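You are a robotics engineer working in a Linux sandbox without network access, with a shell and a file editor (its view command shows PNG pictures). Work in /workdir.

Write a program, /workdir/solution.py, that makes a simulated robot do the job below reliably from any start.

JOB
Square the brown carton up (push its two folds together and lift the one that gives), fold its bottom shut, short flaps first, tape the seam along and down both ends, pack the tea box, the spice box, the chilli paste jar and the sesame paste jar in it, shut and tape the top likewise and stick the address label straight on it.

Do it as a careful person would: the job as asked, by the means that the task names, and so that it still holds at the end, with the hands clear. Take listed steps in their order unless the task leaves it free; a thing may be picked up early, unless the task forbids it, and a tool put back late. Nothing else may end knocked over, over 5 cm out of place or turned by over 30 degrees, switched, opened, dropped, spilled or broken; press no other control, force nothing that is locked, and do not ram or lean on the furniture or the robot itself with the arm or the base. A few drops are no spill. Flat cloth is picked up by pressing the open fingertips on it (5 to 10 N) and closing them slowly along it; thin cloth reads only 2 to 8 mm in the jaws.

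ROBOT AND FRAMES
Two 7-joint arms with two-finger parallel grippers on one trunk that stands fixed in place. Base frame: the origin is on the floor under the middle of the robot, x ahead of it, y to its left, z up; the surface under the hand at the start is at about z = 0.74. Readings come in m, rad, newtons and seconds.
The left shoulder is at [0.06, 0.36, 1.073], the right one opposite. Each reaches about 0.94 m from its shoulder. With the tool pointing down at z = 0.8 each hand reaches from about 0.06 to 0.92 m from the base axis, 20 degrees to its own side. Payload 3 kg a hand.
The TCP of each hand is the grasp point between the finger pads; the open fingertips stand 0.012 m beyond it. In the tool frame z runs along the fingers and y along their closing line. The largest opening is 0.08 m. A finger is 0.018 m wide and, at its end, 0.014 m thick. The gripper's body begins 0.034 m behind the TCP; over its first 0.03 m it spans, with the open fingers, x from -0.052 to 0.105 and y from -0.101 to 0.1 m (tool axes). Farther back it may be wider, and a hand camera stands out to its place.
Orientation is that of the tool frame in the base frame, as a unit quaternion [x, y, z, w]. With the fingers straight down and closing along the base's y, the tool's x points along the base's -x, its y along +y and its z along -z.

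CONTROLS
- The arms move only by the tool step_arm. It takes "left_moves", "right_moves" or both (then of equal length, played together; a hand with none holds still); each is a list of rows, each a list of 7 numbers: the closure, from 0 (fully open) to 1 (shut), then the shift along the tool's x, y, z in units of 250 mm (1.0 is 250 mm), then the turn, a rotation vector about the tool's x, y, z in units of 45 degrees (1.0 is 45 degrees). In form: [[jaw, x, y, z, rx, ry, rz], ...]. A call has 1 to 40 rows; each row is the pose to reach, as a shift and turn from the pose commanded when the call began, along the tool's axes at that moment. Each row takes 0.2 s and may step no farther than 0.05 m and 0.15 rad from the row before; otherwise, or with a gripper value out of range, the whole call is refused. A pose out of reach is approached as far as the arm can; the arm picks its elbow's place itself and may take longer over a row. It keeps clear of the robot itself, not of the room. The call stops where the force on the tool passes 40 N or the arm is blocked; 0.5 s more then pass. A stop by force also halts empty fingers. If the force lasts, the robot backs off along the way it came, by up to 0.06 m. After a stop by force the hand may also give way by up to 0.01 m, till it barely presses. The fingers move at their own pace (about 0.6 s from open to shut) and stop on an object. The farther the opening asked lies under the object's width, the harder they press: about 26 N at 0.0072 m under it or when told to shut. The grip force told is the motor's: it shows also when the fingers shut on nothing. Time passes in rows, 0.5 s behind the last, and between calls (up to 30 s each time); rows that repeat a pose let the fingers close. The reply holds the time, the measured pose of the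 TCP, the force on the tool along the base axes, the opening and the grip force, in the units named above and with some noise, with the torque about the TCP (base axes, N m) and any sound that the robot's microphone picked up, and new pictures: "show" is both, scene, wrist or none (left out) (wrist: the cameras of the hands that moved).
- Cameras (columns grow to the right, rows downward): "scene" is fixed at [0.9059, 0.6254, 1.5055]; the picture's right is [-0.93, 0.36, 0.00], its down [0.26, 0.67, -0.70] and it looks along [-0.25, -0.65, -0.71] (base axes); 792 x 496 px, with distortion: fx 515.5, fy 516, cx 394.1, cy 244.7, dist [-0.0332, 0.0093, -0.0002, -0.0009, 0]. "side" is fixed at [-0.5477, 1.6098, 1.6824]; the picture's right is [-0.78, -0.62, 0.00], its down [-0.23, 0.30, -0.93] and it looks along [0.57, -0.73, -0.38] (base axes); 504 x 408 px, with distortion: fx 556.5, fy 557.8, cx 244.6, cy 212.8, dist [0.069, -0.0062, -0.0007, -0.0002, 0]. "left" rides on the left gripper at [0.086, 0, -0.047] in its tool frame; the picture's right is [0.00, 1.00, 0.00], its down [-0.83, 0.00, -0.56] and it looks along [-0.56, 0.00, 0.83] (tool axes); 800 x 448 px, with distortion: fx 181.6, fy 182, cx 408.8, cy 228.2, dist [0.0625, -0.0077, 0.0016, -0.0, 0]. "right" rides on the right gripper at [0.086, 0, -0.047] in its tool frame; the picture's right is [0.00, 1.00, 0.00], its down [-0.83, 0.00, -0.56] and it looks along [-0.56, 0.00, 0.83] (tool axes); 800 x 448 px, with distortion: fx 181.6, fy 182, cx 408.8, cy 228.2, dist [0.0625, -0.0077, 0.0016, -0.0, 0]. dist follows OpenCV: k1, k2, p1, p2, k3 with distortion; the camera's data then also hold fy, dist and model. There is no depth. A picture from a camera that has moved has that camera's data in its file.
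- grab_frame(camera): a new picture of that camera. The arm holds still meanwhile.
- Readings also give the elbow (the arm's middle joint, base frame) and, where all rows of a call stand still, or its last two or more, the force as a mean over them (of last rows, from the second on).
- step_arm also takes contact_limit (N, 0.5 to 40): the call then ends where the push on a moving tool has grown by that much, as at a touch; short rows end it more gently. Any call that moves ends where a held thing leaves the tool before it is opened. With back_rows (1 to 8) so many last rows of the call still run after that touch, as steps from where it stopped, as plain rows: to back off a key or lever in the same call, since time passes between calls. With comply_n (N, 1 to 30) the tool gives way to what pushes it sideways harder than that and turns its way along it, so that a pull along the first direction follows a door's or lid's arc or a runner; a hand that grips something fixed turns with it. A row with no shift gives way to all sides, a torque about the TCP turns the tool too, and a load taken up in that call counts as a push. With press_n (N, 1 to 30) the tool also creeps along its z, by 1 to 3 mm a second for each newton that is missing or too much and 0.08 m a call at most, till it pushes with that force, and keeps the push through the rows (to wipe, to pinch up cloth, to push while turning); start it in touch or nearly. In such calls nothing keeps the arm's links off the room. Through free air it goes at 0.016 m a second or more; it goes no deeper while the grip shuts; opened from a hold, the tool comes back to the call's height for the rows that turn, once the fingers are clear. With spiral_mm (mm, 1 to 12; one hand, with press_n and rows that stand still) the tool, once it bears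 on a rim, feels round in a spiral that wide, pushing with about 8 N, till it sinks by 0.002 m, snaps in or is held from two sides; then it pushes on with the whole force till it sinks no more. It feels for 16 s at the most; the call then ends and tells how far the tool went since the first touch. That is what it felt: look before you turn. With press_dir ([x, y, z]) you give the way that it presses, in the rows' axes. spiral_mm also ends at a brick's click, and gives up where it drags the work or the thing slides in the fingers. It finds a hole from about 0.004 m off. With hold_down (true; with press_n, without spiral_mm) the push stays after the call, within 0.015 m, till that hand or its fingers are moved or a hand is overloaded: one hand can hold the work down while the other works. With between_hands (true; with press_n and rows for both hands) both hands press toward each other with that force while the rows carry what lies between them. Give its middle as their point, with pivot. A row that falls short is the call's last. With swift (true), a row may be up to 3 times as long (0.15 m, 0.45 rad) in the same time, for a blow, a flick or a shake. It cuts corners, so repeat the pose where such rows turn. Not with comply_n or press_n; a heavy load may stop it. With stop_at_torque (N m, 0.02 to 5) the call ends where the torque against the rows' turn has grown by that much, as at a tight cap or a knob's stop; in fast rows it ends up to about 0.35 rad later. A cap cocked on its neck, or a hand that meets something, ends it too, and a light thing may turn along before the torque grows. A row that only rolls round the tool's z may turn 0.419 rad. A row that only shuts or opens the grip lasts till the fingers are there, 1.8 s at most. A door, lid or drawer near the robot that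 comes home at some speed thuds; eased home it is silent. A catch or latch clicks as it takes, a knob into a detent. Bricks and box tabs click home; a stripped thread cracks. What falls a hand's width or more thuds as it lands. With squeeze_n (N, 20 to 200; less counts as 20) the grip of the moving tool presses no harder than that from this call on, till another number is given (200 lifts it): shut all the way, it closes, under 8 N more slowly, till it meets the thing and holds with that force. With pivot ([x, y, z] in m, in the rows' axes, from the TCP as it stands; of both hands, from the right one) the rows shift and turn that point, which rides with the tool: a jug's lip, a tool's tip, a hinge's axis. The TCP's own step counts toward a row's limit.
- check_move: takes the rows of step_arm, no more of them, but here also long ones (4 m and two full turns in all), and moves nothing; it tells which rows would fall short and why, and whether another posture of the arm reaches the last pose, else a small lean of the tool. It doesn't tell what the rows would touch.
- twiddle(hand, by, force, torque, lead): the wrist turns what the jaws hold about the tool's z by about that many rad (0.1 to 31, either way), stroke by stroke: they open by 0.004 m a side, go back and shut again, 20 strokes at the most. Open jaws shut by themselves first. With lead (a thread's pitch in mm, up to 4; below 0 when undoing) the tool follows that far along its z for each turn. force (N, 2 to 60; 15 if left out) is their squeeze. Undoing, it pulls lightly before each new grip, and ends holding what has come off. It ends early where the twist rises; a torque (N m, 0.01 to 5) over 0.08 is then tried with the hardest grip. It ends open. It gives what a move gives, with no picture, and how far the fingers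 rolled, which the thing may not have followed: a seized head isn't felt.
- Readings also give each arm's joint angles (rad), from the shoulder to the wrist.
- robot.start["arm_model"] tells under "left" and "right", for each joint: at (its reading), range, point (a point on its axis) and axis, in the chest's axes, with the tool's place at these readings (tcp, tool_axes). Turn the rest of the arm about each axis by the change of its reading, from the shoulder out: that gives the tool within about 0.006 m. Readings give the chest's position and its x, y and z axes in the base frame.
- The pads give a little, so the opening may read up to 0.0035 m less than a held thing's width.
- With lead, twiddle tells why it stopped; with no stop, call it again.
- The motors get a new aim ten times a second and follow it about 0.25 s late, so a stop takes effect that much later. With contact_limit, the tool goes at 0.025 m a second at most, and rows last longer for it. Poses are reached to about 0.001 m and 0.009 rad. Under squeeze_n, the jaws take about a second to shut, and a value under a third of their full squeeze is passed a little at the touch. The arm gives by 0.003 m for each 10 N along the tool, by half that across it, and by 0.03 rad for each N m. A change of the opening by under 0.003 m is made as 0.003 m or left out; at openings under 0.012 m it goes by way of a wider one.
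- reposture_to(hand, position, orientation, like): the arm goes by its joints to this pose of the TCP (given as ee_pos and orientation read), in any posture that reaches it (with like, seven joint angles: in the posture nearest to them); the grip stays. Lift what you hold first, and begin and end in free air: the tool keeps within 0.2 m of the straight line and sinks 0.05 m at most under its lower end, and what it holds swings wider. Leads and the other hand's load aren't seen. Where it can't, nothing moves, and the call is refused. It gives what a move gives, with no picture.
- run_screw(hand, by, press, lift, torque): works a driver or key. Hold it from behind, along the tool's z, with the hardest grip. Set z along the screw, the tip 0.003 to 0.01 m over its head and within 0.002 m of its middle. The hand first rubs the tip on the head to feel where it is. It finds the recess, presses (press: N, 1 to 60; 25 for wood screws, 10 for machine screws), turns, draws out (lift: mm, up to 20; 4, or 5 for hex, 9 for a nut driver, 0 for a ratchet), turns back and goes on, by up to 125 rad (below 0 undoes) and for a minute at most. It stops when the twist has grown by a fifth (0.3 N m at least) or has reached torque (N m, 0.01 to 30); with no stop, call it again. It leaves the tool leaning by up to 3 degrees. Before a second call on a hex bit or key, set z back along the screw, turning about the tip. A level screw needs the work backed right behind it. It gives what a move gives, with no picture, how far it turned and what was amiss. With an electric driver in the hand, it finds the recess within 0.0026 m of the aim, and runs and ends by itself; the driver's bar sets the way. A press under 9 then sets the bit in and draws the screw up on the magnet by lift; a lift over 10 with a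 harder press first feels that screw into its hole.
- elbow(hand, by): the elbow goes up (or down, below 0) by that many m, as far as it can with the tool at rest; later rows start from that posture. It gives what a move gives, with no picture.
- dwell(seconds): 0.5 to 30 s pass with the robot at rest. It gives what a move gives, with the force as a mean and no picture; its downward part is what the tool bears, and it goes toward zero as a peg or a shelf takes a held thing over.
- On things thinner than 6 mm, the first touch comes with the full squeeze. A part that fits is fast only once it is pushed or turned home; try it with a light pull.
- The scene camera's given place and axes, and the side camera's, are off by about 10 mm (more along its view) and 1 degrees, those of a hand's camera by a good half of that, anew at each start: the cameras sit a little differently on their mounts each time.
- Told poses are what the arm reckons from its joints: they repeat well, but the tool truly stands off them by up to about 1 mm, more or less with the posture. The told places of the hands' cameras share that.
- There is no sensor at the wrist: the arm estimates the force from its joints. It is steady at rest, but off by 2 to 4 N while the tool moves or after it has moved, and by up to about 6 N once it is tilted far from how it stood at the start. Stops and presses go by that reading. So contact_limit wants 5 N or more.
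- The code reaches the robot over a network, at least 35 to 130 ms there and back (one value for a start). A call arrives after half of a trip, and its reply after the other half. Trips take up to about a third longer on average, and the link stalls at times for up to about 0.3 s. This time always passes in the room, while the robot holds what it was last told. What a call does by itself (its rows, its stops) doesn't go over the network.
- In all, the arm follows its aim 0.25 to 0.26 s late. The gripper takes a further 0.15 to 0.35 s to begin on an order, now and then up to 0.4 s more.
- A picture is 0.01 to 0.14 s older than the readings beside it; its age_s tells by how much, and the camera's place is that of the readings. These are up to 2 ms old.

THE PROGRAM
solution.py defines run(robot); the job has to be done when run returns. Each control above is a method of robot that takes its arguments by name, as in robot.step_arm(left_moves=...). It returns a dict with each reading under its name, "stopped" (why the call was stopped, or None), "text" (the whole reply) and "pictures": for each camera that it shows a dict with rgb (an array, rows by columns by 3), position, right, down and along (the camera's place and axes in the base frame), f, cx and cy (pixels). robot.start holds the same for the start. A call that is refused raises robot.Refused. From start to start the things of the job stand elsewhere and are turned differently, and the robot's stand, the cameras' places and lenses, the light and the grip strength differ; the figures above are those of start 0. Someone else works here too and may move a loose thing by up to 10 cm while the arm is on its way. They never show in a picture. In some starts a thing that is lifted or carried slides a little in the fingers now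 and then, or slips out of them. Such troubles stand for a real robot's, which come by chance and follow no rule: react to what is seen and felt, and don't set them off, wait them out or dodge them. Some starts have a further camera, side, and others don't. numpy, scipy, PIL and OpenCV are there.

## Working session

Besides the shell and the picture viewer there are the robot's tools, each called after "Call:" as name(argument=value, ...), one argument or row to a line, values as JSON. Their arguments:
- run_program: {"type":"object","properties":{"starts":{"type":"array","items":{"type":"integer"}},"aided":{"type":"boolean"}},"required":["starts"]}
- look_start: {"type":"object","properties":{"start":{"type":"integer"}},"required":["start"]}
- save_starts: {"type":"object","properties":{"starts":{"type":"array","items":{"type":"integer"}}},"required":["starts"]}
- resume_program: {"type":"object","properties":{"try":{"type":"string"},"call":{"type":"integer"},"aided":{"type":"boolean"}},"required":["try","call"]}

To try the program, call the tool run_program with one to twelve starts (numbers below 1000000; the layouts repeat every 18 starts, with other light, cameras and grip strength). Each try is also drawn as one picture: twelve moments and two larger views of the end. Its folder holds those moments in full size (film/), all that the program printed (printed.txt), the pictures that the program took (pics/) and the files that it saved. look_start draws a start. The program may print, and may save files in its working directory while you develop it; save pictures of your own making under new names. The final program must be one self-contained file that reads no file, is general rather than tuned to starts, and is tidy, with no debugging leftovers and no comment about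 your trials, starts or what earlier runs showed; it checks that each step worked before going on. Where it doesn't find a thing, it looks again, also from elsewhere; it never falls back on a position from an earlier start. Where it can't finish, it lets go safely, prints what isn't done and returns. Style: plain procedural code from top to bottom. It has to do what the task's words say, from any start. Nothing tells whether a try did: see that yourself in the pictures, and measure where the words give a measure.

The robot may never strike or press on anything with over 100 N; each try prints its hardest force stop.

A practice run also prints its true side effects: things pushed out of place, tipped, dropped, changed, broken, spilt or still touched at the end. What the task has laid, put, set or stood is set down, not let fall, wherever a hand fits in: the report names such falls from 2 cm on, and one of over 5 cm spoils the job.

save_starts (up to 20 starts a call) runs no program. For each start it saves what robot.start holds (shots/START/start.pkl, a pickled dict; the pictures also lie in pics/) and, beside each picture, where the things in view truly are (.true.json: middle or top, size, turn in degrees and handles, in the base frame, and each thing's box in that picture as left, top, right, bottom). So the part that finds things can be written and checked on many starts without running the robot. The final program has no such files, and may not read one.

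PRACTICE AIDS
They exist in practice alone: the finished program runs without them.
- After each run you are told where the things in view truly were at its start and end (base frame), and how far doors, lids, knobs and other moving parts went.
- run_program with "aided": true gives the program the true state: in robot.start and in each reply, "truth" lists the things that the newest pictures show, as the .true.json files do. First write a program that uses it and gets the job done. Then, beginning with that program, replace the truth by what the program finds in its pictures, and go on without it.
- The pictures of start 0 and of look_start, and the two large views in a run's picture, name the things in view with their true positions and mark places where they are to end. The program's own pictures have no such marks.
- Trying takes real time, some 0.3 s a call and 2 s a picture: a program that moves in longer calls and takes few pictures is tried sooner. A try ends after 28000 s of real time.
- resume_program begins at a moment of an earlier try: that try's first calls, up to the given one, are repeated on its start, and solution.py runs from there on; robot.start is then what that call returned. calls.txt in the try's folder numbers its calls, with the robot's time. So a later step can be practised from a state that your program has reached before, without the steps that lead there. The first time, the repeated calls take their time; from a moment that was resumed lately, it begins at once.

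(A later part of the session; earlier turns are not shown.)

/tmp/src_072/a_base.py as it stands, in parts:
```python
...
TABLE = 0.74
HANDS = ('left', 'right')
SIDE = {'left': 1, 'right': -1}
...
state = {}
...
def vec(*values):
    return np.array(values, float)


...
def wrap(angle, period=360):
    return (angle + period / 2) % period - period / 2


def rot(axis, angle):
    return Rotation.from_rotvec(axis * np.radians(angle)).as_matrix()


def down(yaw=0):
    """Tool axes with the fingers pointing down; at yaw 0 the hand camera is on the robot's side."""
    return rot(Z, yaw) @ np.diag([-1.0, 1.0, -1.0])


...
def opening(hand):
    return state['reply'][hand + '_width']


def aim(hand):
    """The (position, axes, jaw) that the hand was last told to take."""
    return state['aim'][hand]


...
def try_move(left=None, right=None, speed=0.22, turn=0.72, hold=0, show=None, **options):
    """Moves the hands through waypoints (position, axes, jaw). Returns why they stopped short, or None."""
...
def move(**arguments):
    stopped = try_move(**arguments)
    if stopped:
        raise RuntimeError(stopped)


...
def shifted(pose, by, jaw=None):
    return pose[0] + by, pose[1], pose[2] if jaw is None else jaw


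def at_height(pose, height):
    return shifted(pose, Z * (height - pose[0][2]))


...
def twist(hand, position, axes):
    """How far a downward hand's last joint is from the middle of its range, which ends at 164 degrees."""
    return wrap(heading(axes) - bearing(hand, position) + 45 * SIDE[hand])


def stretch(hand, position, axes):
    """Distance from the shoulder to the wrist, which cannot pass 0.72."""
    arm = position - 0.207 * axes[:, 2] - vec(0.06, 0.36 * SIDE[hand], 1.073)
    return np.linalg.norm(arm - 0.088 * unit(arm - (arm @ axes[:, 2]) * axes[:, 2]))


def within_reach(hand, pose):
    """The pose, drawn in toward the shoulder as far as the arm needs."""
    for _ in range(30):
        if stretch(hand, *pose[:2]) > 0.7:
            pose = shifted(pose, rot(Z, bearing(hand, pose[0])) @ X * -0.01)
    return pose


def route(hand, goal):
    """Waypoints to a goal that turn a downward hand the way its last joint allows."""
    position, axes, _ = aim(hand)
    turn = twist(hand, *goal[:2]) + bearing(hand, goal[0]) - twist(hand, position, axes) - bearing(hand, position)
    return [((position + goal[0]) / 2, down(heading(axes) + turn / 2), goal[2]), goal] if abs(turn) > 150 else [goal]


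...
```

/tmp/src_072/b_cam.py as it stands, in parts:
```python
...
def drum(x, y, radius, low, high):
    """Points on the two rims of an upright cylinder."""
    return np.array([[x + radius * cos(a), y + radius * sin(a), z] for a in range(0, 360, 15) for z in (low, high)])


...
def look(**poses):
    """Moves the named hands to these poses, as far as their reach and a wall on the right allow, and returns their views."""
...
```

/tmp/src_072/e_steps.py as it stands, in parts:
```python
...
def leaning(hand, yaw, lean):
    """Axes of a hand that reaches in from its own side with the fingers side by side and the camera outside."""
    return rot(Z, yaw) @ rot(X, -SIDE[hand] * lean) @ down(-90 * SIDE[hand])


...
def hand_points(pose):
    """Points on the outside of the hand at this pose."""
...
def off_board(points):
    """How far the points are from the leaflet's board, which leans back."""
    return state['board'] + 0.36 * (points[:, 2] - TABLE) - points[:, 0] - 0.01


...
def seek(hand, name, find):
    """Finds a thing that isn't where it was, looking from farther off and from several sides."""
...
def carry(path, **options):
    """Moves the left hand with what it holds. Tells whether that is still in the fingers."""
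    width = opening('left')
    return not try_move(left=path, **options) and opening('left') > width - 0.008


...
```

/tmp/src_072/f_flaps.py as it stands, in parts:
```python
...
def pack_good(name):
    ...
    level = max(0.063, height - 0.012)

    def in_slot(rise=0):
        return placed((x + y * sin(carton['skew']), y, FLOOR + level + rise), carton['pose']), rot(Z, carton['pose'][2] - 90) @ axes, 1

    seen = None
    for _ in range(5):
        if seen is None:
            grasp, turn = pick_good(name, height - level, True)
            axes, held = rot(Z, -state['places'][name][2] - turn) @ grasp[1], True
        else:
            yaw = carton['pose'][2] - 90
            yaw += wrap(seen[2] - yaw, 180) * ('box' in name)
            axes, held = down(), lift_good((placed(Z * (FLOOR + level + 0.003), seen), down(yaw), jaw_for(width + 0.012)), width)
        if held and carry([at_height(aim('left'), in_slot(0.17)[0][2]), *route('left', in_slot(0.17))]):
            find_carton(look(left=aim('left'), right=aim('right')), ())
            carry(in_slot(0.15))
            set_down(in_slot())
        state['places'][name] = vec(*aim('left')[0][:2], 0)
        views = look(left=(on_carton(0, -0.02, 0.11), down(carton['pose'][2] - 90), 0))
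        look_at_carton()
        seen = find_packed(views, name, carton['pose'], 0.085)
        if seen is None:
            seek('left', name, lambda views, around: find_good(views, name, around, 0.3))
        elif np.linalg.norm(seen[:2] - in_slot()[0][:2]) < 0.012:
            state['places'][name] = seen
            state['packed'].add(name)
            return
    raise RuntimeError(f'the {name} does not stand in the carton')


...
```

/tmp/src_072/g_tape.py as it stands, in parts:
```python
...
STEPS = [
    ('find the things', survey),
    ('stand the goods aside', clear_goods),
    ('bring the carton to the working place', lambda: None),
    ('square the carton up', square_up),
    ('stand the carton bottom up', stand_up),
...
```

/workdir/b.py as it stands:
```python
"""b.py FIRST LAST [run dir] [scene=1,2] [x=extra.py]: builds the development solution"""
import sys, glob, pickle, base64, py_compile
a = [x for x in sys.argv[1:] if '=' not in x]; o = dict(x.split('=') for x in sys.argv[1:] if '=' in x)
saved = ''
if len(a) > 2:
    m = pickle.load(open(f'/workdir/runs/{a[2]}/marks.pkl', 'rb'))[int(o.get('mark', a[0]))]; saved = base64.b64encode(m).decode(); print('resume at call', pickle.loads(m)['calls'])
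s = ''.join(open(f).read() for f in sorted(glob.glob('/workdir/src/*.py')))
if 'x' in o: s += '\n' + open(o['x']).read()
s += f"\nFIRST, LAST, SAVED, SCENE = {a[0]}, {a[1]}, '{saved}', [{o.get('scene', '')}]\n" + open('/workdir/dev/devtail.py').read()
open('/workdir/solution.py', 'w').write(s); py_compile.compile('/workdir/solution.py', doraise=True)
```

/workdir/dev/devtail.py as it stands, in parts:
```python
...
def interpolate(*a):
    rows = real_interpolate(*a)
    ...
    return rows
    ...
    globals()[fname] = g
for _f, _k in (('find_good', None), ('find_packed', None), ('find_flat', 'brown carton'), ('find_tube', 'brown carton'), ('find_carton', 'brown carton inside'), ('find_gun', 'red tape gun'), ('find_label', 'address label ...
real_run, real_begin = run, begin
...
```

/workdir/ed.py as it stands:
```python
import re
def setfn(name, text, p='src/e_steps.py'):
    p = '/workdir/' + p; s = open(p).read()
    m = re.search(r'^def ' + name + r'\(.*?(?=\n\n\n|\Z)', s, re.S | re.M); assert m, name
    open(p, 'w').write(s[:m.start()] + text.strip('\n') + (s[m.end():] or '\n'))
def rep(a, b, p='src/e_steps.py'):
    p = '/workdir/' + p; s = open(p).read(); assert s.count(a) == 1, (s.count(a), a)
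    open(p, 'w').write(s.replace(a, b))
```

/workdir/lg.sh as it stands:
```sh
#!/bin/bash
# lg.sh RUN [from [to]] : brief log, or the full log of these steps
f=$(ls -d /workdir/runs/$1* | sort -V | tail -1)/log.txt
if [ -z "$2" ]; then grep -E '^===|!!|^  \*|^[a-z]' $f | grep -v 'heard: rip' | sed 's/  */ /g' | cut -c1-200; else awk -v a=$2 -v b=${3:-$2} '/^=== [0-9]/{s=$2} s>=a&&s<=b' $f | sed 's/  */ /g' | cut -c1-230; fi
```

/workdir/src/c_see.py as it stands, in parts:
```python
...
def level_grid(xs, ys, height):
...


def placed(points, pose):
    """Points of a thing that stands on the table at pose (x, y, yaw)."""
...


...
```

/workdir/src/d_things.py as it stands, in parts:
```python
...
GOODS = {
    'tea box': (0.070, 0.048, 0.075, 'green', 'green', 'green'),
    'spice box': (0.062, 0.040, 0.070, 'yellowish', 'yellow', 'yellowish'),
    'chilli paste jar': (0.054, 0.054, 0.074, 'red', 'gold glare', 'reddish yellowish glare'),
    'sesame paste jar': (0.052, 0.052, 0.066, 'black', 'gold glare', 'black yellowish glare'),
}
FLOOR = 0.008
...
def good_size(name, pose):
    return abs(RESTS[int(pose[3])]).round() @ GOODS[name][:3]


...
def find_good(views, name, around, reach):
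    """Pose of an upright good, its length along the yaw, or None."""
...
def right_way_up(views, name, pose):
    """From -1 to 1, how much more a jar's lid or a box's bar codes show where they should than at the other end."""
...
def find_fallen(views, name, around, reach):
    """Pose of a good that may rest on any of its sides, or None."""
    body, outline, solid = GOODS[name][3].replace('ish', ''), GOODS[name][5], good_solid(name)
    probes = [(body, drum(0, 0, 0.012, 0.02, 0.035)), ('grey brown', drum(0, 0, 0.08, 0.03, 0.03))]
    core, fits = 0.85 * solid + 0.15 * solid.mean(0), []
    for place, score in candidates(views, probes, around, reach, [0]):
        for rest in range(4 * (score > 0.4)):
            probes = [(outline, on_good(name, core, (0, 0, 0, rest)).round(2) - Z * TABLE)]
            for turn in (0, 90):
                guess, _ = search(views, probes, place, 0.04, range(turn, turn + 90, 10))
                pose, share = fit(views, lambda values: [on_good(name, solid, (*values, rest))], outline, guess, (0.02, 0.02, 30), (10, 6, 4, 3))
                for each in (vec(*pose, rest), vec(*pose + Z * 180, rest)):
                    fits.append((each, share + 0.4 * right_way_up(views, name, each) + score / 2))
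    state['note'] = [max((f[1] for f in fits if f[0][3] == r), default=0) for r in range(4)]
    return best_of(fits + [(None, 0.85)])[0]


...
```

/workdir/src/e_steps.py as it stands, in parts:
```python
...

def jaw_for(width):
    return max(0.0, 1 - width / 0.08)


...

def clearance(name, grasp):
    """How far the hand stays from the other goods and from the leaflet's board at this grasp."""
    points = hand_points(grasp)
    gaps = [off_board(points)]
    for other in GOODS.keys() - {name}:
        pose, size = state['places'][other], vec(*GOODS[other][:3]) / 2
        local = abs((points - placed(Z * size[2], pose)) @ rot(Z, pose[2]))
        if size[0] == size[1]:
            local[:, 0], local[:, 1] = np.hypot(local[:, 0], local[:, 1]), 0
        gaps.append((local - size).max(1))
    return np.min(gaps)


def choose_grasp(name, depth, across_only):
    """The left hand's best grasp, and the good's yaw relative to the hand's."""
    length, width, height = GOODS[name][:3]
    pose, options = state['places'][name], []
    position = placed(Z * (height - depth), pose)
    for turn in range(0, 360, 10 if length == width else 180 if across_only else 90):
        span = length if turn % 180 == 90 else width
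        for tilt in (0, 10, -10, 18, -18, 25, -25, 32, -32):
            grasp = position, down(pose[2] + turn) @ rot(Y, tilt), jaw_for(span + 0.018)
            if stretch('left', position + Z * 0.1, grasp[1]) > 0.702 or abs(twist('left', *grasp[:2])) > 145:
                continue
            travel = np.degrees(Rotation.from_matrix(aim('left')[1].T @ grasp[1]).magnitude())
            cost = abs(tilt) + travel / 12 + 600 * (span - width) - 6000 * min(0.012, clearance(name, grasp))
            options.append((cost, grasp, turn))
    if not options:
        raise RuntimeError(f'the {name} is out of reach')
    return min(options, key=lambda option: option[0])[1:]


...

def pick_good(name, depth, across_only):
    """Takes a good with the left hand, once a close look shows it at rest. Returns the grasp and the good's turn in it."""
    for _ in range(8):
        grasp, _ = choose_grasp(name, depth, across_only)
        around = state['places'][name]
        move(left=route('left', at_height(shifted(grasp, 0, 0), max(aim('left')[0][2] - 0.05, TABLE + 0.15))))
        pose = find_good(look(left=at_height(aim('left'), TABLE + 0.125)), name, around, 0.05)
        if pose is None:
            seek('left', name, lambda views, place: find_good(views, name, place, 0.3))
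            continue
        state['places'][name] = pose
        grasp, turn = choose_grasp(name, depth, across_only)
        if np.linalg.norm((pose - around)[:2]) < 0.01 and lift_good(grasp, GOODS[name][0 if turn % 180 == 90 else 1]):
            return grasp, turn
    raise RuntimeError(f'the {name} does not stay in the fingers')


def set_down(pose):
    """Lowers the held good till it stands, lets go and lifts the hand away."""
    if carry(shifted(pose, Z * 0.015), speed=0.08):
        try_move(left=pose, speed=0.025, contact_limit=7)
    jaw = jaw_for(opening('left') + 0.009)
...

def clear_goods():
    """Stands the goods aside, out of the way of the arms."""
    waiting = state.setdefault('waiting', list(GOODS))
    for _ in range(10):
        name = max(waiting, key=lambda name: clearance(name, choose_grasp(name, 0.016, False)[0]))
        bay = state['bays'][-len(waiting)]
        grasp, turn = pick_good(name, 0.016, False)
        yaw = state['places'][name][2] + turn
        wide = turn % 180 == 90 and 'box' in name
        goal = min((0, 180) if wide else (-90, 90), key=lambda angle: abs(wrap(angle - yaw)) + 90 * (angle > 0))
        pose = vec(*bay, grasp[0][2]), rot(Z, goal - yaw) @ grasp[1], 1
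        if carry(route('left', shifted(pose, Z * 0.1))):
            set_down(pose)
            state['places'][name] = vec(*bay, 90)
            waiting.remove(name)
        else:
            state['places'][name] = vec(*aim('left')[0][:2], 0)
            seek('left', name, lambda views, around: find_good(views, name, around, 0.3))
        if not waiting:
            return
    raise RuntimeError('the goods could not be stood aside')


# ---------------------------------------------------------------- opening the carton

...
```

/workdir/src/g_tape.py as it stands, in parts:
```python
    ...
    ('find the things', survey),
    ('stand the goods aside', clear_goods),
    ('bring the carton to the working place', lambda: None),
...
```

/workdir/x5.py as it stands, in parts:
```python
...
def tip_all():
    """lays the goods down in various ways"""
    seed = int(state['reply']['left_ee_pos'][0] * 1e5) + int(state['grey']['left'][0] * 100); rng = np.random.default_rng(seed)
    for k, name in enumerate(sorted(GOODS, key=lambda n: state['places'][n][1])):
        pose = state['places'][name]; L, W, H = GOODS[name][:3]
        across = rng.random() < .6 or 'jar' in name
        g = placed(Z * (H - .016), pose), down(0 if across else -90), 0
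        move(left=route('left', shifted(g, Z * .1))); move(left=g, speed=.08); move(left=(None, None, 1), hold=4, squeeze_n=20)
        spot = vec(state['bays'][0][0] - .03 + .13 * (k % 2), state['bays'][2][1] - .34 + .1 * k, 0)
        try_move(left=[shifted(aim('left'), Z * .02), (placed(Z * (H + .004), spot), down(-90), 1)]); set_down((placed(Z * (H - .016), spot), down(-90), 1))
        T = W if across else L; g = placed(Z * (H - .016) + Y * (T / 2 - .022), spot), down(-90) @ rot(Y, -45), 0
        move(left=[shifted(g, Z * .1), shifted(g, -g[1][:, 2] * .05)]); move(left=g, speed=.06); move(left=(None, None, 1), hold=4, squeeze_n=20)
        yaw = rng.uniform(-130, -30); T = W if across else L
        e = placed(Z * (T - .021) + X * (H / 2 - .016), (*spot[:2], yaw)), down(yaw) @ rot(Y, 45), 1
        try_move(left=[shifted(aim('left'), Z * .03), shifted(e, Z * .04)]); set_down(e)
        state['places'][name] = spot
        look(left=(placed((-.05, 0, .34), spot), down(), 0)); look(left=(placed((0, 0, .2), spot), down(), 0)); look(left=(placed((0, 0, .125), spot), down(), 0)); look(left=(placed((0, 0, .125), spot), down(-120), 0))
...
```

```bash
cd /workdir && python3 - <<'E'
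from ed import *
rep("right_way_up(views, name, each) + score / 2))","right_way_up(views, name, each) + score / 2 + 0.05 * (rest == 0)))",'src/d_things.py')
setfn('clearance', '''
def clearance(name, points):
    """How far the points stay from the leaflet's board, the label's feeder, the carton and the other goods."""
    places = state['places']
    carton = (state['carton']['pose'], vec(0.34, 0.28, 0.155)) if 'carton' in state else (places['carton'], vec(0.25, 0.36, 0.012))
    things = [(places[other], good_size(other, places[other])) for other in GOODS.keys() - {name}]
    gaps = [off_board(points)]
    for pose, size in things + [carton, (places['label'], vec(0.17, 0.12, 0.075))]:
        local = abs((points - placed(Z * size[2] / 2, pose)) @ rot(Z, pose[2]))
        if size[0] == size[1]:
            local[:, 0], local[:, 1] = np.hypot(local[:, 0], local[:, 1]), 0
        gaps.append((local - size / 2).max(1))
    return np.min(gaps)
''')
setfn('choose_grasp', '''
def handy(hand, pose):
    """Whether the hand can take this pose and lift from there."""
    return max(stretch(hand, pose[0] + Z * rise, pose[1]) for rise in (0, 0.1)) < 0.705 and abs(twist(hand, *pose[:2])) < 145


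def grasps(hand, name, point, ways):
    """The grasps at a point of the good for those ways (turn, tilt) that are handy, the best first, each with its turn."""
    pose, options = state['places'][name], []
    for turn, tilt in ways:
        span = good_size(name, pose)[0 if turn % 180 == 90 else 1]
        grasp = placed(point, pose), down(pose[2] + turn) @ rot(Y, tilt), jaw_for(span + 0.018)
        if handy(hand, grasp):
            travel = np.degrees(Rotation.from_matrix(aim(hand)[1].T @ grasp[1]).magnitude())
            options.append((abs(tilt) + travel / 12 + 600 * span - 6000 * min(0.012, clearance(name, hand_points(grasp))), grasp, turn))
    return [option[1:] for option in sorted(options, key=lambda option: option[0])]


def top_grasps(hand, name, depth, across_only):
    length, width, height = good_size(name, state['places'][name])
    turns = range(0, 360, 10 if length == width else 180 if across_only else 90)
    return grasps(hand, name, Z * (height - depth), [(turn, tilt) for turn in turns for tilt in (0, 10, -10, 18, -18, 25, -25, 32, -32)])
''')
setfn('carry', '''
def find_anew(name):
    """Finds a good that has fallen or been moved, and sees from two sides how it rests."""
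    seek('left', name, lambda views, around: find_fallen(views, name, around, 0.3))
    around = state['places'][name]
    views = [view for yaw in (0, -90) for view in look(left=(placed((-0.07, 0, 0.19), (*around[:2], yaw)), down(yaw), 0))]
    pose = find_fallen(views, name, around, 0.05)
    if pose is not None:
        state['places'][name] = pose


def carry(hand, name, path, **options):
    """Moves a hand with the good it holds. Tells whether that is still in the fingers; if not, it is looked for there."""
    width = opening(hand)
    stopped = try_move(**{hand: path}, **options)
    if opening(hand) < width - 0.008:
        state['places'][name] = vec(*aim(hand)[0][:2], 0, 0)
    return not stopped and opening(hand) > width - 0.008


def low_route(hand, name, goal):
    """Waypoints that carry a lifted good to just over the goal, close to the table wherever nothing is in the way."""
    rows = [aim(hand)] + interpolate({hand: route(hand, shifted(goal, Z * LIFT))}, 0.15, 0.7)[hand]
    rises = []
    for pose in rows:
        points = np.vstack([hand_points(pose), drum(*pose[0][:2], 0.042, TABLE + LIFT, TABLE + 0.06)])
        rises.append(max((0, 0.07, 0.145), key=lambda rise: min(0.008, clearance(name, points + Z * rise))))
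    return [within_reach(hand, shifted(pose, Z * max(rises[max(0, index - 1):index + 2]))) for index, pose in enumerate(rows)]
''')
rep('''def jaw_for(width):''','''# How far a carried good stays over the table.
LIFT = 0.025


def jaw_for(width):''')
setfn('lift_good', '''
def lift_good(hand, name, grasp, span):
    """Grips a good where it is span wide and lifts it. Tells whether that worked."""
    move(**{hand: route(hand, at_height(grasp, max(TABLE + 0.11, grasp[0][2] + 0.05)))})
    if not try_move(**{hand: grasp}, speed=0.06):
        try_move(**{hand: shifted(grasp, 0, 1)}, hold=3, squeeze_n=20)
    if abs(opening(hand) - span) < 0.007 and carry(hand, name, shifted(grasp, Z * LIFT, 1), speed=0.07):
        return True
    move(**{hand: [(None, None, grasp[2])] * 4 + [within_reach(hand, at_height(grasp, TABLE + 0.17))]})
    return False


def park(hand):
    """Takes an empty hand up and to its own side."""
    move(**{hand: within_reach(hand, at_height(aim(hand), TABLE + 0.25))})
    move(**{hand: route(hand, (vec(0.55, 0.3 * SIDE[hand], 1.06), leaning(hand, 0, 12), 0))})


def put_right(name):
    """Turns a fallen good up by a quarter. One that lies awkwardly or stands out of the left hand's reach is moved first."""
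    pose = state['places'][name]
    length, width, height = good_size(name, pose)
    slanting = grasps('left', name, vec(length / 2 - 0.016, 0, height - 0.021), [(0, 45), (180, -30)] if pose[3] else [])
    plans = [('left', grasp, 90) for grasp, _ in slanting if clearance(name, hand_points(grasp)) > 0.005]
    plans += [(hand, grasp, 0) for hand in HANDS for grasp, _ in top_grasps(hand, name, 0.021, True)[:3]]
    spots = level_grid(np.arange(max(state['edge'] + 0.08, state['bays'][1][0]), 0.85, 0.03), np.arange(-0.2, state['bays'][0][1], 0.03), TABLE)
    for hand, grasp, roll in plans:
        yaw, space, reach = (-90, 0.13, 0.66) if hand == 'left' else (pose[2], 0.055, 0.8)
        turn = rot(Z, yaw) @ rot(Y, -roll) @ rot(Z, -pose[2])
        for spot in sorted(spots.reshape(-1, 3), key=lambda spot: np.linalg.norm(spot[:2] - pose[:2])):
            end = spot + Z * (length if roll else height) / 2 + turn @ (grasp[0] - placed(Z * height / 2, pose)), turn @ grasp[1], 1
            around = np.vstack([drum(0, 0, radius, 0, 0.05) for radius in np.linspace(0.02, space, 4)]) + spot
            if np.linalg.norm(spot[:2] - [0.06, 0.36]) < reach and handy(hand, end) and clearance(name, np.vstack([around, hand_points(end)])) > 0.005:
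                if hand == 'right':
                    park('left')
                move(**{hand: route(hand, within_reach(hand, at_height(grasp, TABLE + 0.2)))})
                if lift_good(hand, name, grasp, width) and carry(hand, name, [shifted(row, Z * 0.015) for row in low_route(hand, name, end)]):
                    set_down(hand, name, end)
                    state['places'][name] = vec(*spot[:2], 0, 0)
                park(hand)
                return find_anew(name)
    raise RuntimeError(f'the {name} is out of reach')
''')
setfn('pick_good', '''
def pick_good(name, depth, across_only):
    """Takes a good with the left hand, once a close look shows it at rest. Returns the grasp and the good's turn in it."""
    for _ in range(12):
        around, options = state['places'][name], top_grasps('left', name, depth, across_only)
        if around[3] or not options:
            put_right(name)
            continue
        move(left=route('left', within_reach('left', at_height(shifted(options[0][0], 0, 0), max(aim('left')[0][2] - 0.05, TABLE + 0.15)))))
        pose = find_good(look(left=at_height(shifted(options[0][0], 0, 0), TABLE + 0.125)), name, around, 0.05)
        if pose is None:
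            find_anew(name)
            continue
        state['places'][name] = pose
        for grasp, turn in top_grasps('left', name, depth, across_only)[:1]:
            if np.linalg.norm((pose - around)[:2]) < 0.01:
                if lift_good('left', name, grasp, GOODS[name][0 if turn % 180 == 90 else 1]):
                    return grasp, turn
                find_anew(name)
    raise RuntimeError(f'the {name} does not stay in the fingers')
''')
setfn('set_down', '''
def set_down(hand, name, pose):
    """Lowers the held good till it stands, lets go and lifts the hand away. Tells whether it was held all the way."""
    held = carry(hand, name, shifted(pose, Z * 0.015), speed=0.08)
    if held:
        try_move(**{hand: pose}, speed=0.025, contact_limit=7)
    jaw = jaw_for(opening(hand) + 0.009)
    move(**{hand: [(None, None, jaw)] * 3 + [shifted(pose, Z * 0.11, jaw)]}, speed=0.15)
    return held
''')
setfn('clear_goods', '''
def clear_goods():
    """Stands the goods aside, out of the way of the arms, the freest and leftmost first."""
    def ease(name):
        room = [clearance(name, hand_points(grasp)) for grasp, _ in top_grasps('left', name, 0.016, False)[:1]]
        return min(0.012, sum(room)), state['places'][name][1]

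    waiting = state.setdefault('waiting', list(GOODS))
    for _ in range(12):
        name, bay = max(waiting, key=ease), state['bays'][-len(waiting)]
        grasp, turn = pick_good(name, 0.016, False)
        yaw = state['places'][name][2] + turn
        wide = turn % 180 == 90 and 'box' in name
        goal = min((0, 180) if wide else (-90, 90), key=lambda angle: abs(wrap(angle - yaw)) + 90 * (angle > 0))
        pose = vec(*bay, grasp[0][2]), rot(Z, goal - yaw) @ grasp[1], 1
        if carry('left', name, low_route('left', name, pose)) and set_down('left', name, pose):
            state['places'][name] = vec(*bay, 90, 0)
            waiting.remove(name)
        else:
            find_anew(name)
        if not waiting:
            return
    raise RuntimeError('the goods could not be stood aside')
''')
f='src/f_flaps.py'
rep("lift_good((placed(Z * (FLOOR","lift_good('left', name, (placed(Z * (FLOOR",f)
rep('''carry([at_height(aim('left'), in_slot(0.17)[0][2]), *route('left', in_slot(0.17))]):''','''carry('left', name, low_route('left', name, in_slot())):''',f)
rep('''            carry(in_slot(0.15))
            set_down(in_slot())
        state['places'][name] = vec(*aim('left')[0][:2], 0)
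''','''            if carry('left', name, in_slot(0.15)):
                set_down('left', name, in_slot())
        move(left=at_height(aim('left'), TABLE + 0.21))
''',f)
rep("seek('left', name, lambda views, around: find_good(views, name, around, 0.3))","find_anew(name)",f)
E
cat >> x5.py <<'E'
def again():
    tip_all(); del state['waiting']; state['bays'] = [b + vec(0, .08) for b in state['bays']]
    for name in GOODS: state['places'][name] = vec(*state['places'][name][:2], 0, 0)
    for name in GOODS: find_anew(name)
    clear_goods()
STEPS[2] = ('tip', again)
E
sed -i "s/rng.random() < .6/rng.random() < .0/" x5.py
sed -i "s/(('find_good', None), /(('find_good', None), ('find_fallen', None), /" dev/devtail.py; python3 b.py 2 2 072_start30 x=x5.py
```

```text
resume at call 46
```

```bash
cd /workdir && python3 - <<'E'
from ed import *
rep('''                    state['places'][name] = vec(*spot[:2], 0, 0)
''','')
rep('''    if opening(hand) < width - 0.008:
        state['places'][name] = vec(*aim(hand)[0][:2], 0, 0)
    return not stopped''','''    state['places'][name] = vec(*aim(hand)[0][:2], *state['places'][name][2:])
    return not stopped''')
rep("Tells whether that is still in the fingers; if not, it is looked for there.","Tells whether that is still in the fingers.")
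s=open('x5.py').read().replace('set_down((placed',"set_down('left', name, (placed").replace('set_down(e)',"set_down('left', name, e)"); open('x5.py','w').write(s)
E
python3 b.py 2 2 072_start30 x=x5.py
```

```text
resume at call 46
```

Call:
resume_program(
  try="072_start30",
  call=46,
  aided=true,
)

```text
start 30: the program ran to its end; ended at 509 s after 184 calls; force stops 0; side effects: none; picture: runs/075_start30/film.png
truly, at the start (base frame, m): brown carton middle [0.464, -0.088, 0.742], turned -70.0 degrees; tea box middle [0.616, 0.083, 0.777], turned 78.0 degrees; brown carton inside top [0.422, -0.103, 0.818], turned -70.0 degrees; spice box middle [0.691, 0.199, 0.775], turned 61.0 degrees; chilli paste jar middle [0.732, -0.068, 0.777], turned 37.0 degrees; sesame paste jar middle [0.539, 0.223, 0.773], turned -160.0 degrees; address label middle [0.799, -0.436, 0.815], turned -84.0 degrees; brown carton back wall middle [0.516, -0.228, 0.751], turned to 178.0 degrees (shut 90.0, open 0.0); brown carton back top flap middle [0.599, -0.197, 0.751], turned to 0.0 degrees (shut 90.0, open 0.0); brown carton back bottom flap middle [0.433, -0.259, 0.751], turned to 0.0 degrees (shut 90.0, open 0.0); red tape gun middle [0.552, -0.502, 0.769], turned 18.0 degrees; brown carton front top flap middle [0.547, -0.057, 0.742], turned to 0.0 degrees (shut 90.0, open 0.0); brown carton left wall middle [0.453, -0.06, 0.748], turned to 2.0 degrees (shut 90.0, open 0.0); brown carton left top flap middle [0.533, -0.03, 0.748], turned to 0.0 degrees (shut 90.0, open 0.0); brown carton front bottom flap middle [0.38, -0.119, 0.742], turned to 0.0 degrees (shut 90.0, open 0.0); label feeder middle [0.825, -0.433, 0.777], turned -84.0 degrees
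truly, at the end (base frame, m): brown carton middle [0.464, -0.088, 0.742], turned -70.0 degrees; tea box middle [0.48, 0.757, 0.777], turned 90.0 degrees; brown carton inside top [0.422, -0.103, 0.818], turned -70.0 degrees; spice box middle [0.48, 0.651, 0.775], turned 90.0 degrees; chilli paste jar middle [0.581, 0.756, 0.777], turned -139.0 degrees; sesame paste jar middle [0.581, 0.651, 0.773], turned 101.0 degrees; address label middle [0.799, -0.436, 0.815], turned -84.0 degrees; red tape gun middle [0.552, -0.502, 0.769], turned 18.0 degrees; brown carton right wall middle [0.526, -0.257, 0.744], turned to 2.0 degrees (shut 90.0, open 0.0); brown carton back wall middle [0.516, -0.228, 0.751], turned to 178.0 degrees (shut 90.0, open 0.0); brown carton right bottom flap middle [0.447, -0.286, 0.744], turned to -0.0 degrees (shut 90.0, open 0.0); brown carton back bottom flap middle [0.433, -0.259, 0.751], turned to 0.0 degrees (shut 90.0, open 0.0); brown carton right top flap middle [0.606, -0.227, 0.744], turned to -0.0 degrees (shut 90.0, open 0.0); brown carton back top flap middle [0.599, -0.197, 0.751], turned to 0.0 degrees (shut 90.0, open 0.0); label feeder middle [0.825, -0.433, 0.777], turned -84.0 degrees
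truly, parts that move: brown carton back wall turns from 90 (shut) to 0 (open) degrees: 178 at the start, 178 to 178 on the way, 178 at the end; brown carton back top flap turns from 90 (shut) to 0 (open) degrees: 0 at the start, 0 to 0 on the way, 0 at the end; brown carton back bottom flap turns from 90 (shut) to 0 (open) degrees: 0 at the start, 0 to 0 on the way, 0 at the end; brown carton front top flap turns from 90 (shut) to 0 (open) degrees: 0 at the start, 0 to 0 on the way, 0 at the end; brown carton left wall turns from 90 (shut) to 0 (open) degrees: 2 at the start, 2 to 2 on the way, 2 at the end; brown carton left top flap turns from 90 (shut) to 0 (open) degrees: 0 at the start, 0 to 0 on the way, 0 at the end; brown carton front bottom flap turns from 90 (shut) to 0 (open) degrees: 0 at the start, 0 to 0 on the way, 0 at the end; brown carton left bottom flap turns from 90 (shut) to 0 (open) degrees: 0 at the start, 0 to 0 on the way, 0 at the end
```

```bash
cd /workdir && ./lg.sh 075 | grep -v "changed by as" | cut -c1-150
```

```text
=== 2 tip t=114.8
 * fallen tea box 550,431 306.0 1.0 (144 174 106 139) true 550,430,775 y117 t90 
 * fallen tea box 550,431 305.8 1.0 (126 175 105 121) true 550,430,775 y117 t90 
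 * fallen spice box 549,231 312.8 1.0 (140 177 123 135) true 549,231,771 y-110 t90 
 * fallen spice box 549,231 312.6 1.0 (114 177 101 109) true 549,231,771 y-110 t90 
 * fallen chilli paste jar 680,530 262.0 1.0 (90 171 171 85) true 679,531,767 y173 t90 
 * fallen chilli paste jar 679,530 261.7 1.0 (91 168 168 85) true 679,531,767 y173 t90 
 * fallen sesame paste jar 683,330 303.5 1.0 (104 156 156 88) true 681,331,766 y-145 t90 
 * fallen sesame paste jar 681,331 304.9 1.0 (85 146 146 74) true 681,331,766 y-145 t90 
 * fallen chilli paste jar 688,519 348.9 0.0 (150 97 97 127) true 689,520,777 y-138 t0 
 * fallen chilli paste jar 689,519 51.0 0.0 (174 69 69 134) true 689,520,777 y-138 t0 
 * good chilli paste jar 689,519 0.7 0.0 (70 94) true 689,520,777 y-138 t0 
 * fallen tea box 540,430 90.2 0.0 (152 147 122 147) true 540,430,777 y90 t0 
 * fallen tea box 540,430 90.0 0.0 (180 115 94 106) true 540,430,777 y90 t0 
 * good tea box 540,429 89.9 0.0 (88 87) true 540,430,777 y90 t0 
 * fallen sesame paste jar 694,339 259.1 0.0 (147 113 113 129) true 691,340,773 y99 t0 
 * fallen sesame paste jar 692,339 49.8 0.0 (165 82 82 125) true 691,340,773 y99 t0 
 * good sesame paste jar 692,339 27.4 0.0 (70 88) true 691,340,773 y99 t0 
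 * fallen spice box 550,219 87.3 2.0 (99 123 125 94) true 541,220,775 y90 t0 
 * fallen spice box 541,221 89.8 0.0 (182 109 101 112) true 541,220,775 y90 t0 
 * good spice box 541,219 90.0 0.0 (87 89) true 541,220,775 y90 t0 
```

```bash
cd /workdir && cat tl.sh; f() { ./lg.sh $1 $2 | sed 's/ |C.*//; s/ q[^ ]* el[^ ]*//; s/; the commanded[^;]*//; s/ l:[^F]*\(F[^ ]*\) w[0-9]*/ l\1/' | awk -F'[][]' -v a=$3 -v b=$4 '/^\[/{n=$2} n>=a&&n<=b' | cut -c1-150; }; f 072_start26 18 339 352; echo; f 072_start26 8 120 149; echo; f 072_start29 8 96 134
```

```text
#!/bin/bash
# tl.sh RUN STEP : the taping part of a log
./lg.sh $1 $2 | sed 's/ |C.*//; s/ q-\?[0-9][^ ]* el[^ ]*//g; s/ l:[^r]* r:/ r:/; s/stopped in row[^;]*;[^;]*;/STOP/' | sed -n '/^gun in/,$p' | grep -v "^\[[0-9]*\] l:[^r]*$" | grep -E "rol-?[0-9]+,-?[0-9],|^[a-zA-Z]|\* gun|heard|STOP" | sed 's, r:[^ ]* , ,; s,heard: ,,' | cut -c1-100
[339] r:596,-196,848 F0,0,-6 w22 !!rol181,-256,-44 T0.21 a-0.1 
[340] r:780,24,978 F-0,-2,-6 w22 !!rol141,-1,-50 T0.25 a-0.3 
[341] lF-1,-0,-1
[342] lF1,1,2
gun in hand [0.8 1.1 3.6] 0.62
[343] lF1,0,-0 
[344] lF0,-0,8 r:779,24,976 F-0,-1,-4 w22 !!rol130,1,-49 T0.17 a-0.2 
[345] lF-1,0,14 
[346] lF-1,1,14 r:772,25,976 F0,-2,-5 w22 !!rol123,-1,-49 T0.09 a-0.0 
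[347] lF-1,1,14 r:771,24,977 F6,-0,-6 w27 !!heard: rip; rol78,5,-30 T-0.65 a-1.8 
[348] lF-1,1,14 r:768,24,978 e1,-1,2 F5,0,-4 w28 !!rol76,5,-29 T-0.78 a-1.9 
[349] lF-1,0,14 r:750,26,1048 F0,-1,-4 w27 !!heard: rip; rol101,1,23 T0.16 a-0.2 
[350] lF-1,1,14 r:750,26,1028 F-0,-1,-5 w27 !!rol102,1,2 T0.11 a-0.2 
failed press_seam:1503 < roll_tape:1527 < tape_seam:1570 < go:1816 RuntimeError: the roller does not meet the seam
Trying again to tape the top: the roller does not meet the seam.
[351] lF0,-0,0 
[352] lF0,-1,1 r:750,25,1147 F-0,-1,-4 w27 !!heard: snap; rol101,0,122 T0.15 a-0.2 

[120] r:785,18,1052 F0,-1,-5 w22 !!rol141,0,-50 T0.13 a-0.3 
[121] lF-0,1,-1
[122] lF0,1,2
gun in hand [1.2 0.1 3.3] 0.63
[123] lF-1,-0,1 
[124] lF-1,0,8 r:784,17,1048 F-0,-1,-6 w22 !!rol131,-1,-49 T0.09 a-0.3 
[125] lF-1,0,16 
[126] lF-1,0,16 r:777,18,1049 F0,-1,-4 w22 !!rol124,-0,-49 T0.16 a-0.3 
[127] lF-1,0,16 r:777,17,1049 e2,-1,0 F5,-2,-5 w27 !!heard: rip; rol82,3,-32 T-0.78 a-1.9 
[128] lF-1,0,16 r:773,16,1049 e2,-2,0 F6,-0,-4 w27 !!rol78,3,-32 T-0.89 a-2.1 
[129] lF-2,0,16 r:770,17,1049 e2,-1,0 F6,-2,-3 w28 !!rol75,4,-32 T-0.82 a-2.1 
[130] lF-3,0,16 r:756,18,1121 F-1,-0,-5 w22 !!heard: rip; rol101,0,23 T0.10 a-0.1 
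[131] r:756,18,1116 e-1,0,16 F-1,0,-1 w22 !!heard: rip; stopped in row 6 (right hand): the force on the tool changed by as much as was asked
slid 7.3
[132] lF-4,1,14 
[133] lF-3,0,14 r:690,22,1116 e-0,0,3 F2,-0,4 w22 !!heard: rip, rip; rol35,-0,12 T0.28 a-0.0 
[134] lF0,1,-0 
[135] lF-2,0,20 
[136] lF-0,1,19 r:469,28,1119 e-0,-2,2 F1,-2,5 w22 !!heard: rip, rip, rip, rip; rol-99,-2,11 T-0.44 a-1.1 
[137] lF-2,1,18 
[138] lF-2,0,17 r:337,33,1038 e-0,-3,-2 F1,-0,-5 w22 !!rol-123,-3,-8 T0.37 a0.1 
[139] lF1,-0,12 
[140] lF2,-0,12 r:330,33,1020 e0,-3,-2 F0,-1,-4 w22 !!rol-123,-3,-18 T0.31 a-0.2 
[141] lF3,-1,12 r:332,33,1019 e-1,-2,-3 F-6,1,-3 w28 !!heard: rip; rol-96,-2,26 T0.81 a1.0 
[142] lF3,-1,12 r:332,33,986 e-1,-3,-3 F-6,0,-5 w28 !!rol-94,-2,-4 T1.09 a0.9 
[143] lF3,-1,12 r:330,33,1020 e1,-3,-2 F0,-0,-4 w28 !!rol-122,-2,-17 T0.34 a-0.6 
[144] lF2,-0,12 r:332,33,1019 e-1,-3,-2 F-4,0,-5 w28 !!rol-96,-2,26 T0.77 a0.8 
[145] lF3,-1,12 r:334,33,1019 e-2,-2,-3 F-8,1,-5 w28 !!rol-93,-1,25 T1.00 a1.2 
[146] lF3,-0,12 r:335,33,986 e-2,-2,-2 F-7,0,-3 w29 !!rol-92,-1,-4 T1.14 a0.9 
[147] lF4,-0,12 r:394,31,1037 e-1,-2,-2 F-6,-1,-2 w29 !!heard: snap; rol-75,-2,-18 T0.85 a0.9 
[148] lF3,0,12 r:370,31,1035 e1,-3,-2 F1,-0,-5 w26 !!rol-138,-3,-50 T0.22 a-0.3 
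[149] lF-0,-1,0 

[96] lF4,-0,-2
[97] lF1,-1,-2
gun in hand [-1. -0.6 -0.2] 0.66
[98] lF-1,-0,-2 
[99] lF-1,1,9 r:821,11,1052 F-1,1,-3 w22 !!rol131,0,-48 T-0.13 a-0.3 
[100] lF-3,2,14 
[101] lF-3,2,15 r:815,11,1052 F1,4,-3 w22 !!rol124,-0,-48 T-0.04 a-0.1 
[102] lF-4,2,14 r:815,10,1052 e3,-2,2 F6,2,-4 w22 !!heard: rip; rol119,-1,-46 T-1.03 a-1.8 
[103] lF-4,2,15 r:810,11,1052 e2,-1,2 F8,3,-3 w22 !!rol115,-0,-46 T-1.06 a-2.0 
[104] lF-4,2,15 r:807,11,1053 e2,-1,3 F7,3,-4 w23 !!rol111,-1,-45 T-1.22 a-2.0 
[105] lF-3,2,14 r:793,12,1123 F-0,2,-6 w22 !!heard: rip; rol101,-0,24 T-0.10 a0.3 
[106] r:793,13,1113 e-1,-0,10 F2,3,-0 w22 !!heard: rip; stopped in row 10 (right hand): the force on the tool changed by as much as was asked
slid 1.9
[107] lF-5,2,13 
[108] lF-2,1,12 r:726,19,1113 e-0,1,3 F2,3,4 w22 !!heard: rip, rip; rol35,1,12 T0.19 a-0.1 
[109] lF5,3,1 
[110] lF4,1,22 
[111] lF4,1,22 r:509,35,1116 e1,-0,2 F3,2,8 w22 !!heard: rip, snap; rol-96,1,11 T-0.59 a-1.7 
[112] lF6,0,19 r:509,35,1116 e1,-0,2 F3,4,8 w22 !!rol-96,1,11 T-0.55 a-1.8 
[113] lF6,1,20 r:378,46,1034 e-0,0,-4 F-1,2,-3 w22 !!rol-123,-0,-10 T0.44 a0.1 
[114] lF-0,2,12 
[115] lF0,1,11 r:371,46,1017 e1,-0,-3 F-1,3,-3 w22 !!rol-123,0,-19 T0.27 a-0.1 
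[116] lF4,-0,11 r:373,47,1016 e-1,1,-4 F-5,4,-4 w22 !!rol-117,0,-15 T0.93 a1.1 
[117] lF5,0,11 r:376,46,1016 e-1,-0,-4 F-6,4,-4 w22 !!rol-114,-1,-15 T0.95 a1.2 
[118] lF6,0,10 r:379,46,1016 e-2,1,-4 F-8,4,-3 w22 !!rol-112,1,-15 T1.06 a1.3 
[119] lF5,0,11 r:383,46,1016 e-2,1,-4 F-7,3,-4 w23 !!rol-107,0,-15 T0.95 a1.2 
[120] lF5,0,11 r:382,47,983 e-2,1,-4 F-7,2,-2 w23 !!rol-106,1,-45 T1.02 a1.2 
[121] lF3,2,12 r:372,47,1017 e1,1,-3 F2,2,-4 w23 !!rol-121,1,-18 T0.28 a-0.4 
[122] lF3,1,12 r:375,47,1016 e1,1,-4 F1,1,-4 w23 !!rol-113,-0,-10 T0.28 a-0.2 
[123] lF3,1,12 r:378,46,1017 e1,0,-3 F-0,3,-4 w23 !!rol-108,-0,-9 T0.18 a-0.5 
[124] lF3,1,12 r:381,46,1017 e0,0,-3 F-2,2,-4 w23 !!rol-107,0,-10 T0.52 a0.1 
[125] lF4,1,12 r:383,46,1016 e-1,1,-4 F-7,4,-4 w23 !!rol-106,1,-13 T0.87 a0.9 
[126] lF3,1,12 r:382,46,983 e-2,1,-4 F-8,4,-3 w23 !!rol-106,1,-45 T1.07 a1.1 
[127] lF4,1,11 r:440,42,1032 e-2,1,-3 F-6,3,-4 w23 !!rol-102,0,-47 T0.92 a1.1 
[128] lF4,1,11 r:452,41,1039 e-2,2,-3 F-8,4,-2 w24 !!rol-102,1,-47 T1.00 a1.1 
[129] lF5,1,11 r:463,41,1045 e-3,2,-1 F-9,2,2 w24 !!rol-103,1,-46 T1.18 a1.0 
[130] lF5,1,11 r:478,40,1053 e-3,2,1 F-12,2,6 w24 !!rol-103,3,-45 T1.06 a0.9 
[131] lF5,1,11 r:497,39,1060 e-4,3,3 F-11,3,12 w24 !!rol-103,5,-44 T1.03 a0.9 
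[132] lF2,2,12 r:410,43,1031 e1,0,-3 F3,3,-2 w23 !!rol-139,0,-52 T0.18 a-0.0 
[133] lF-0,1,-2 
[134] r:648,-197,948 e2,-0,-1 F1,1,-3 w22 !!rol170,-243,-88 T0.02 a-0.8 
```

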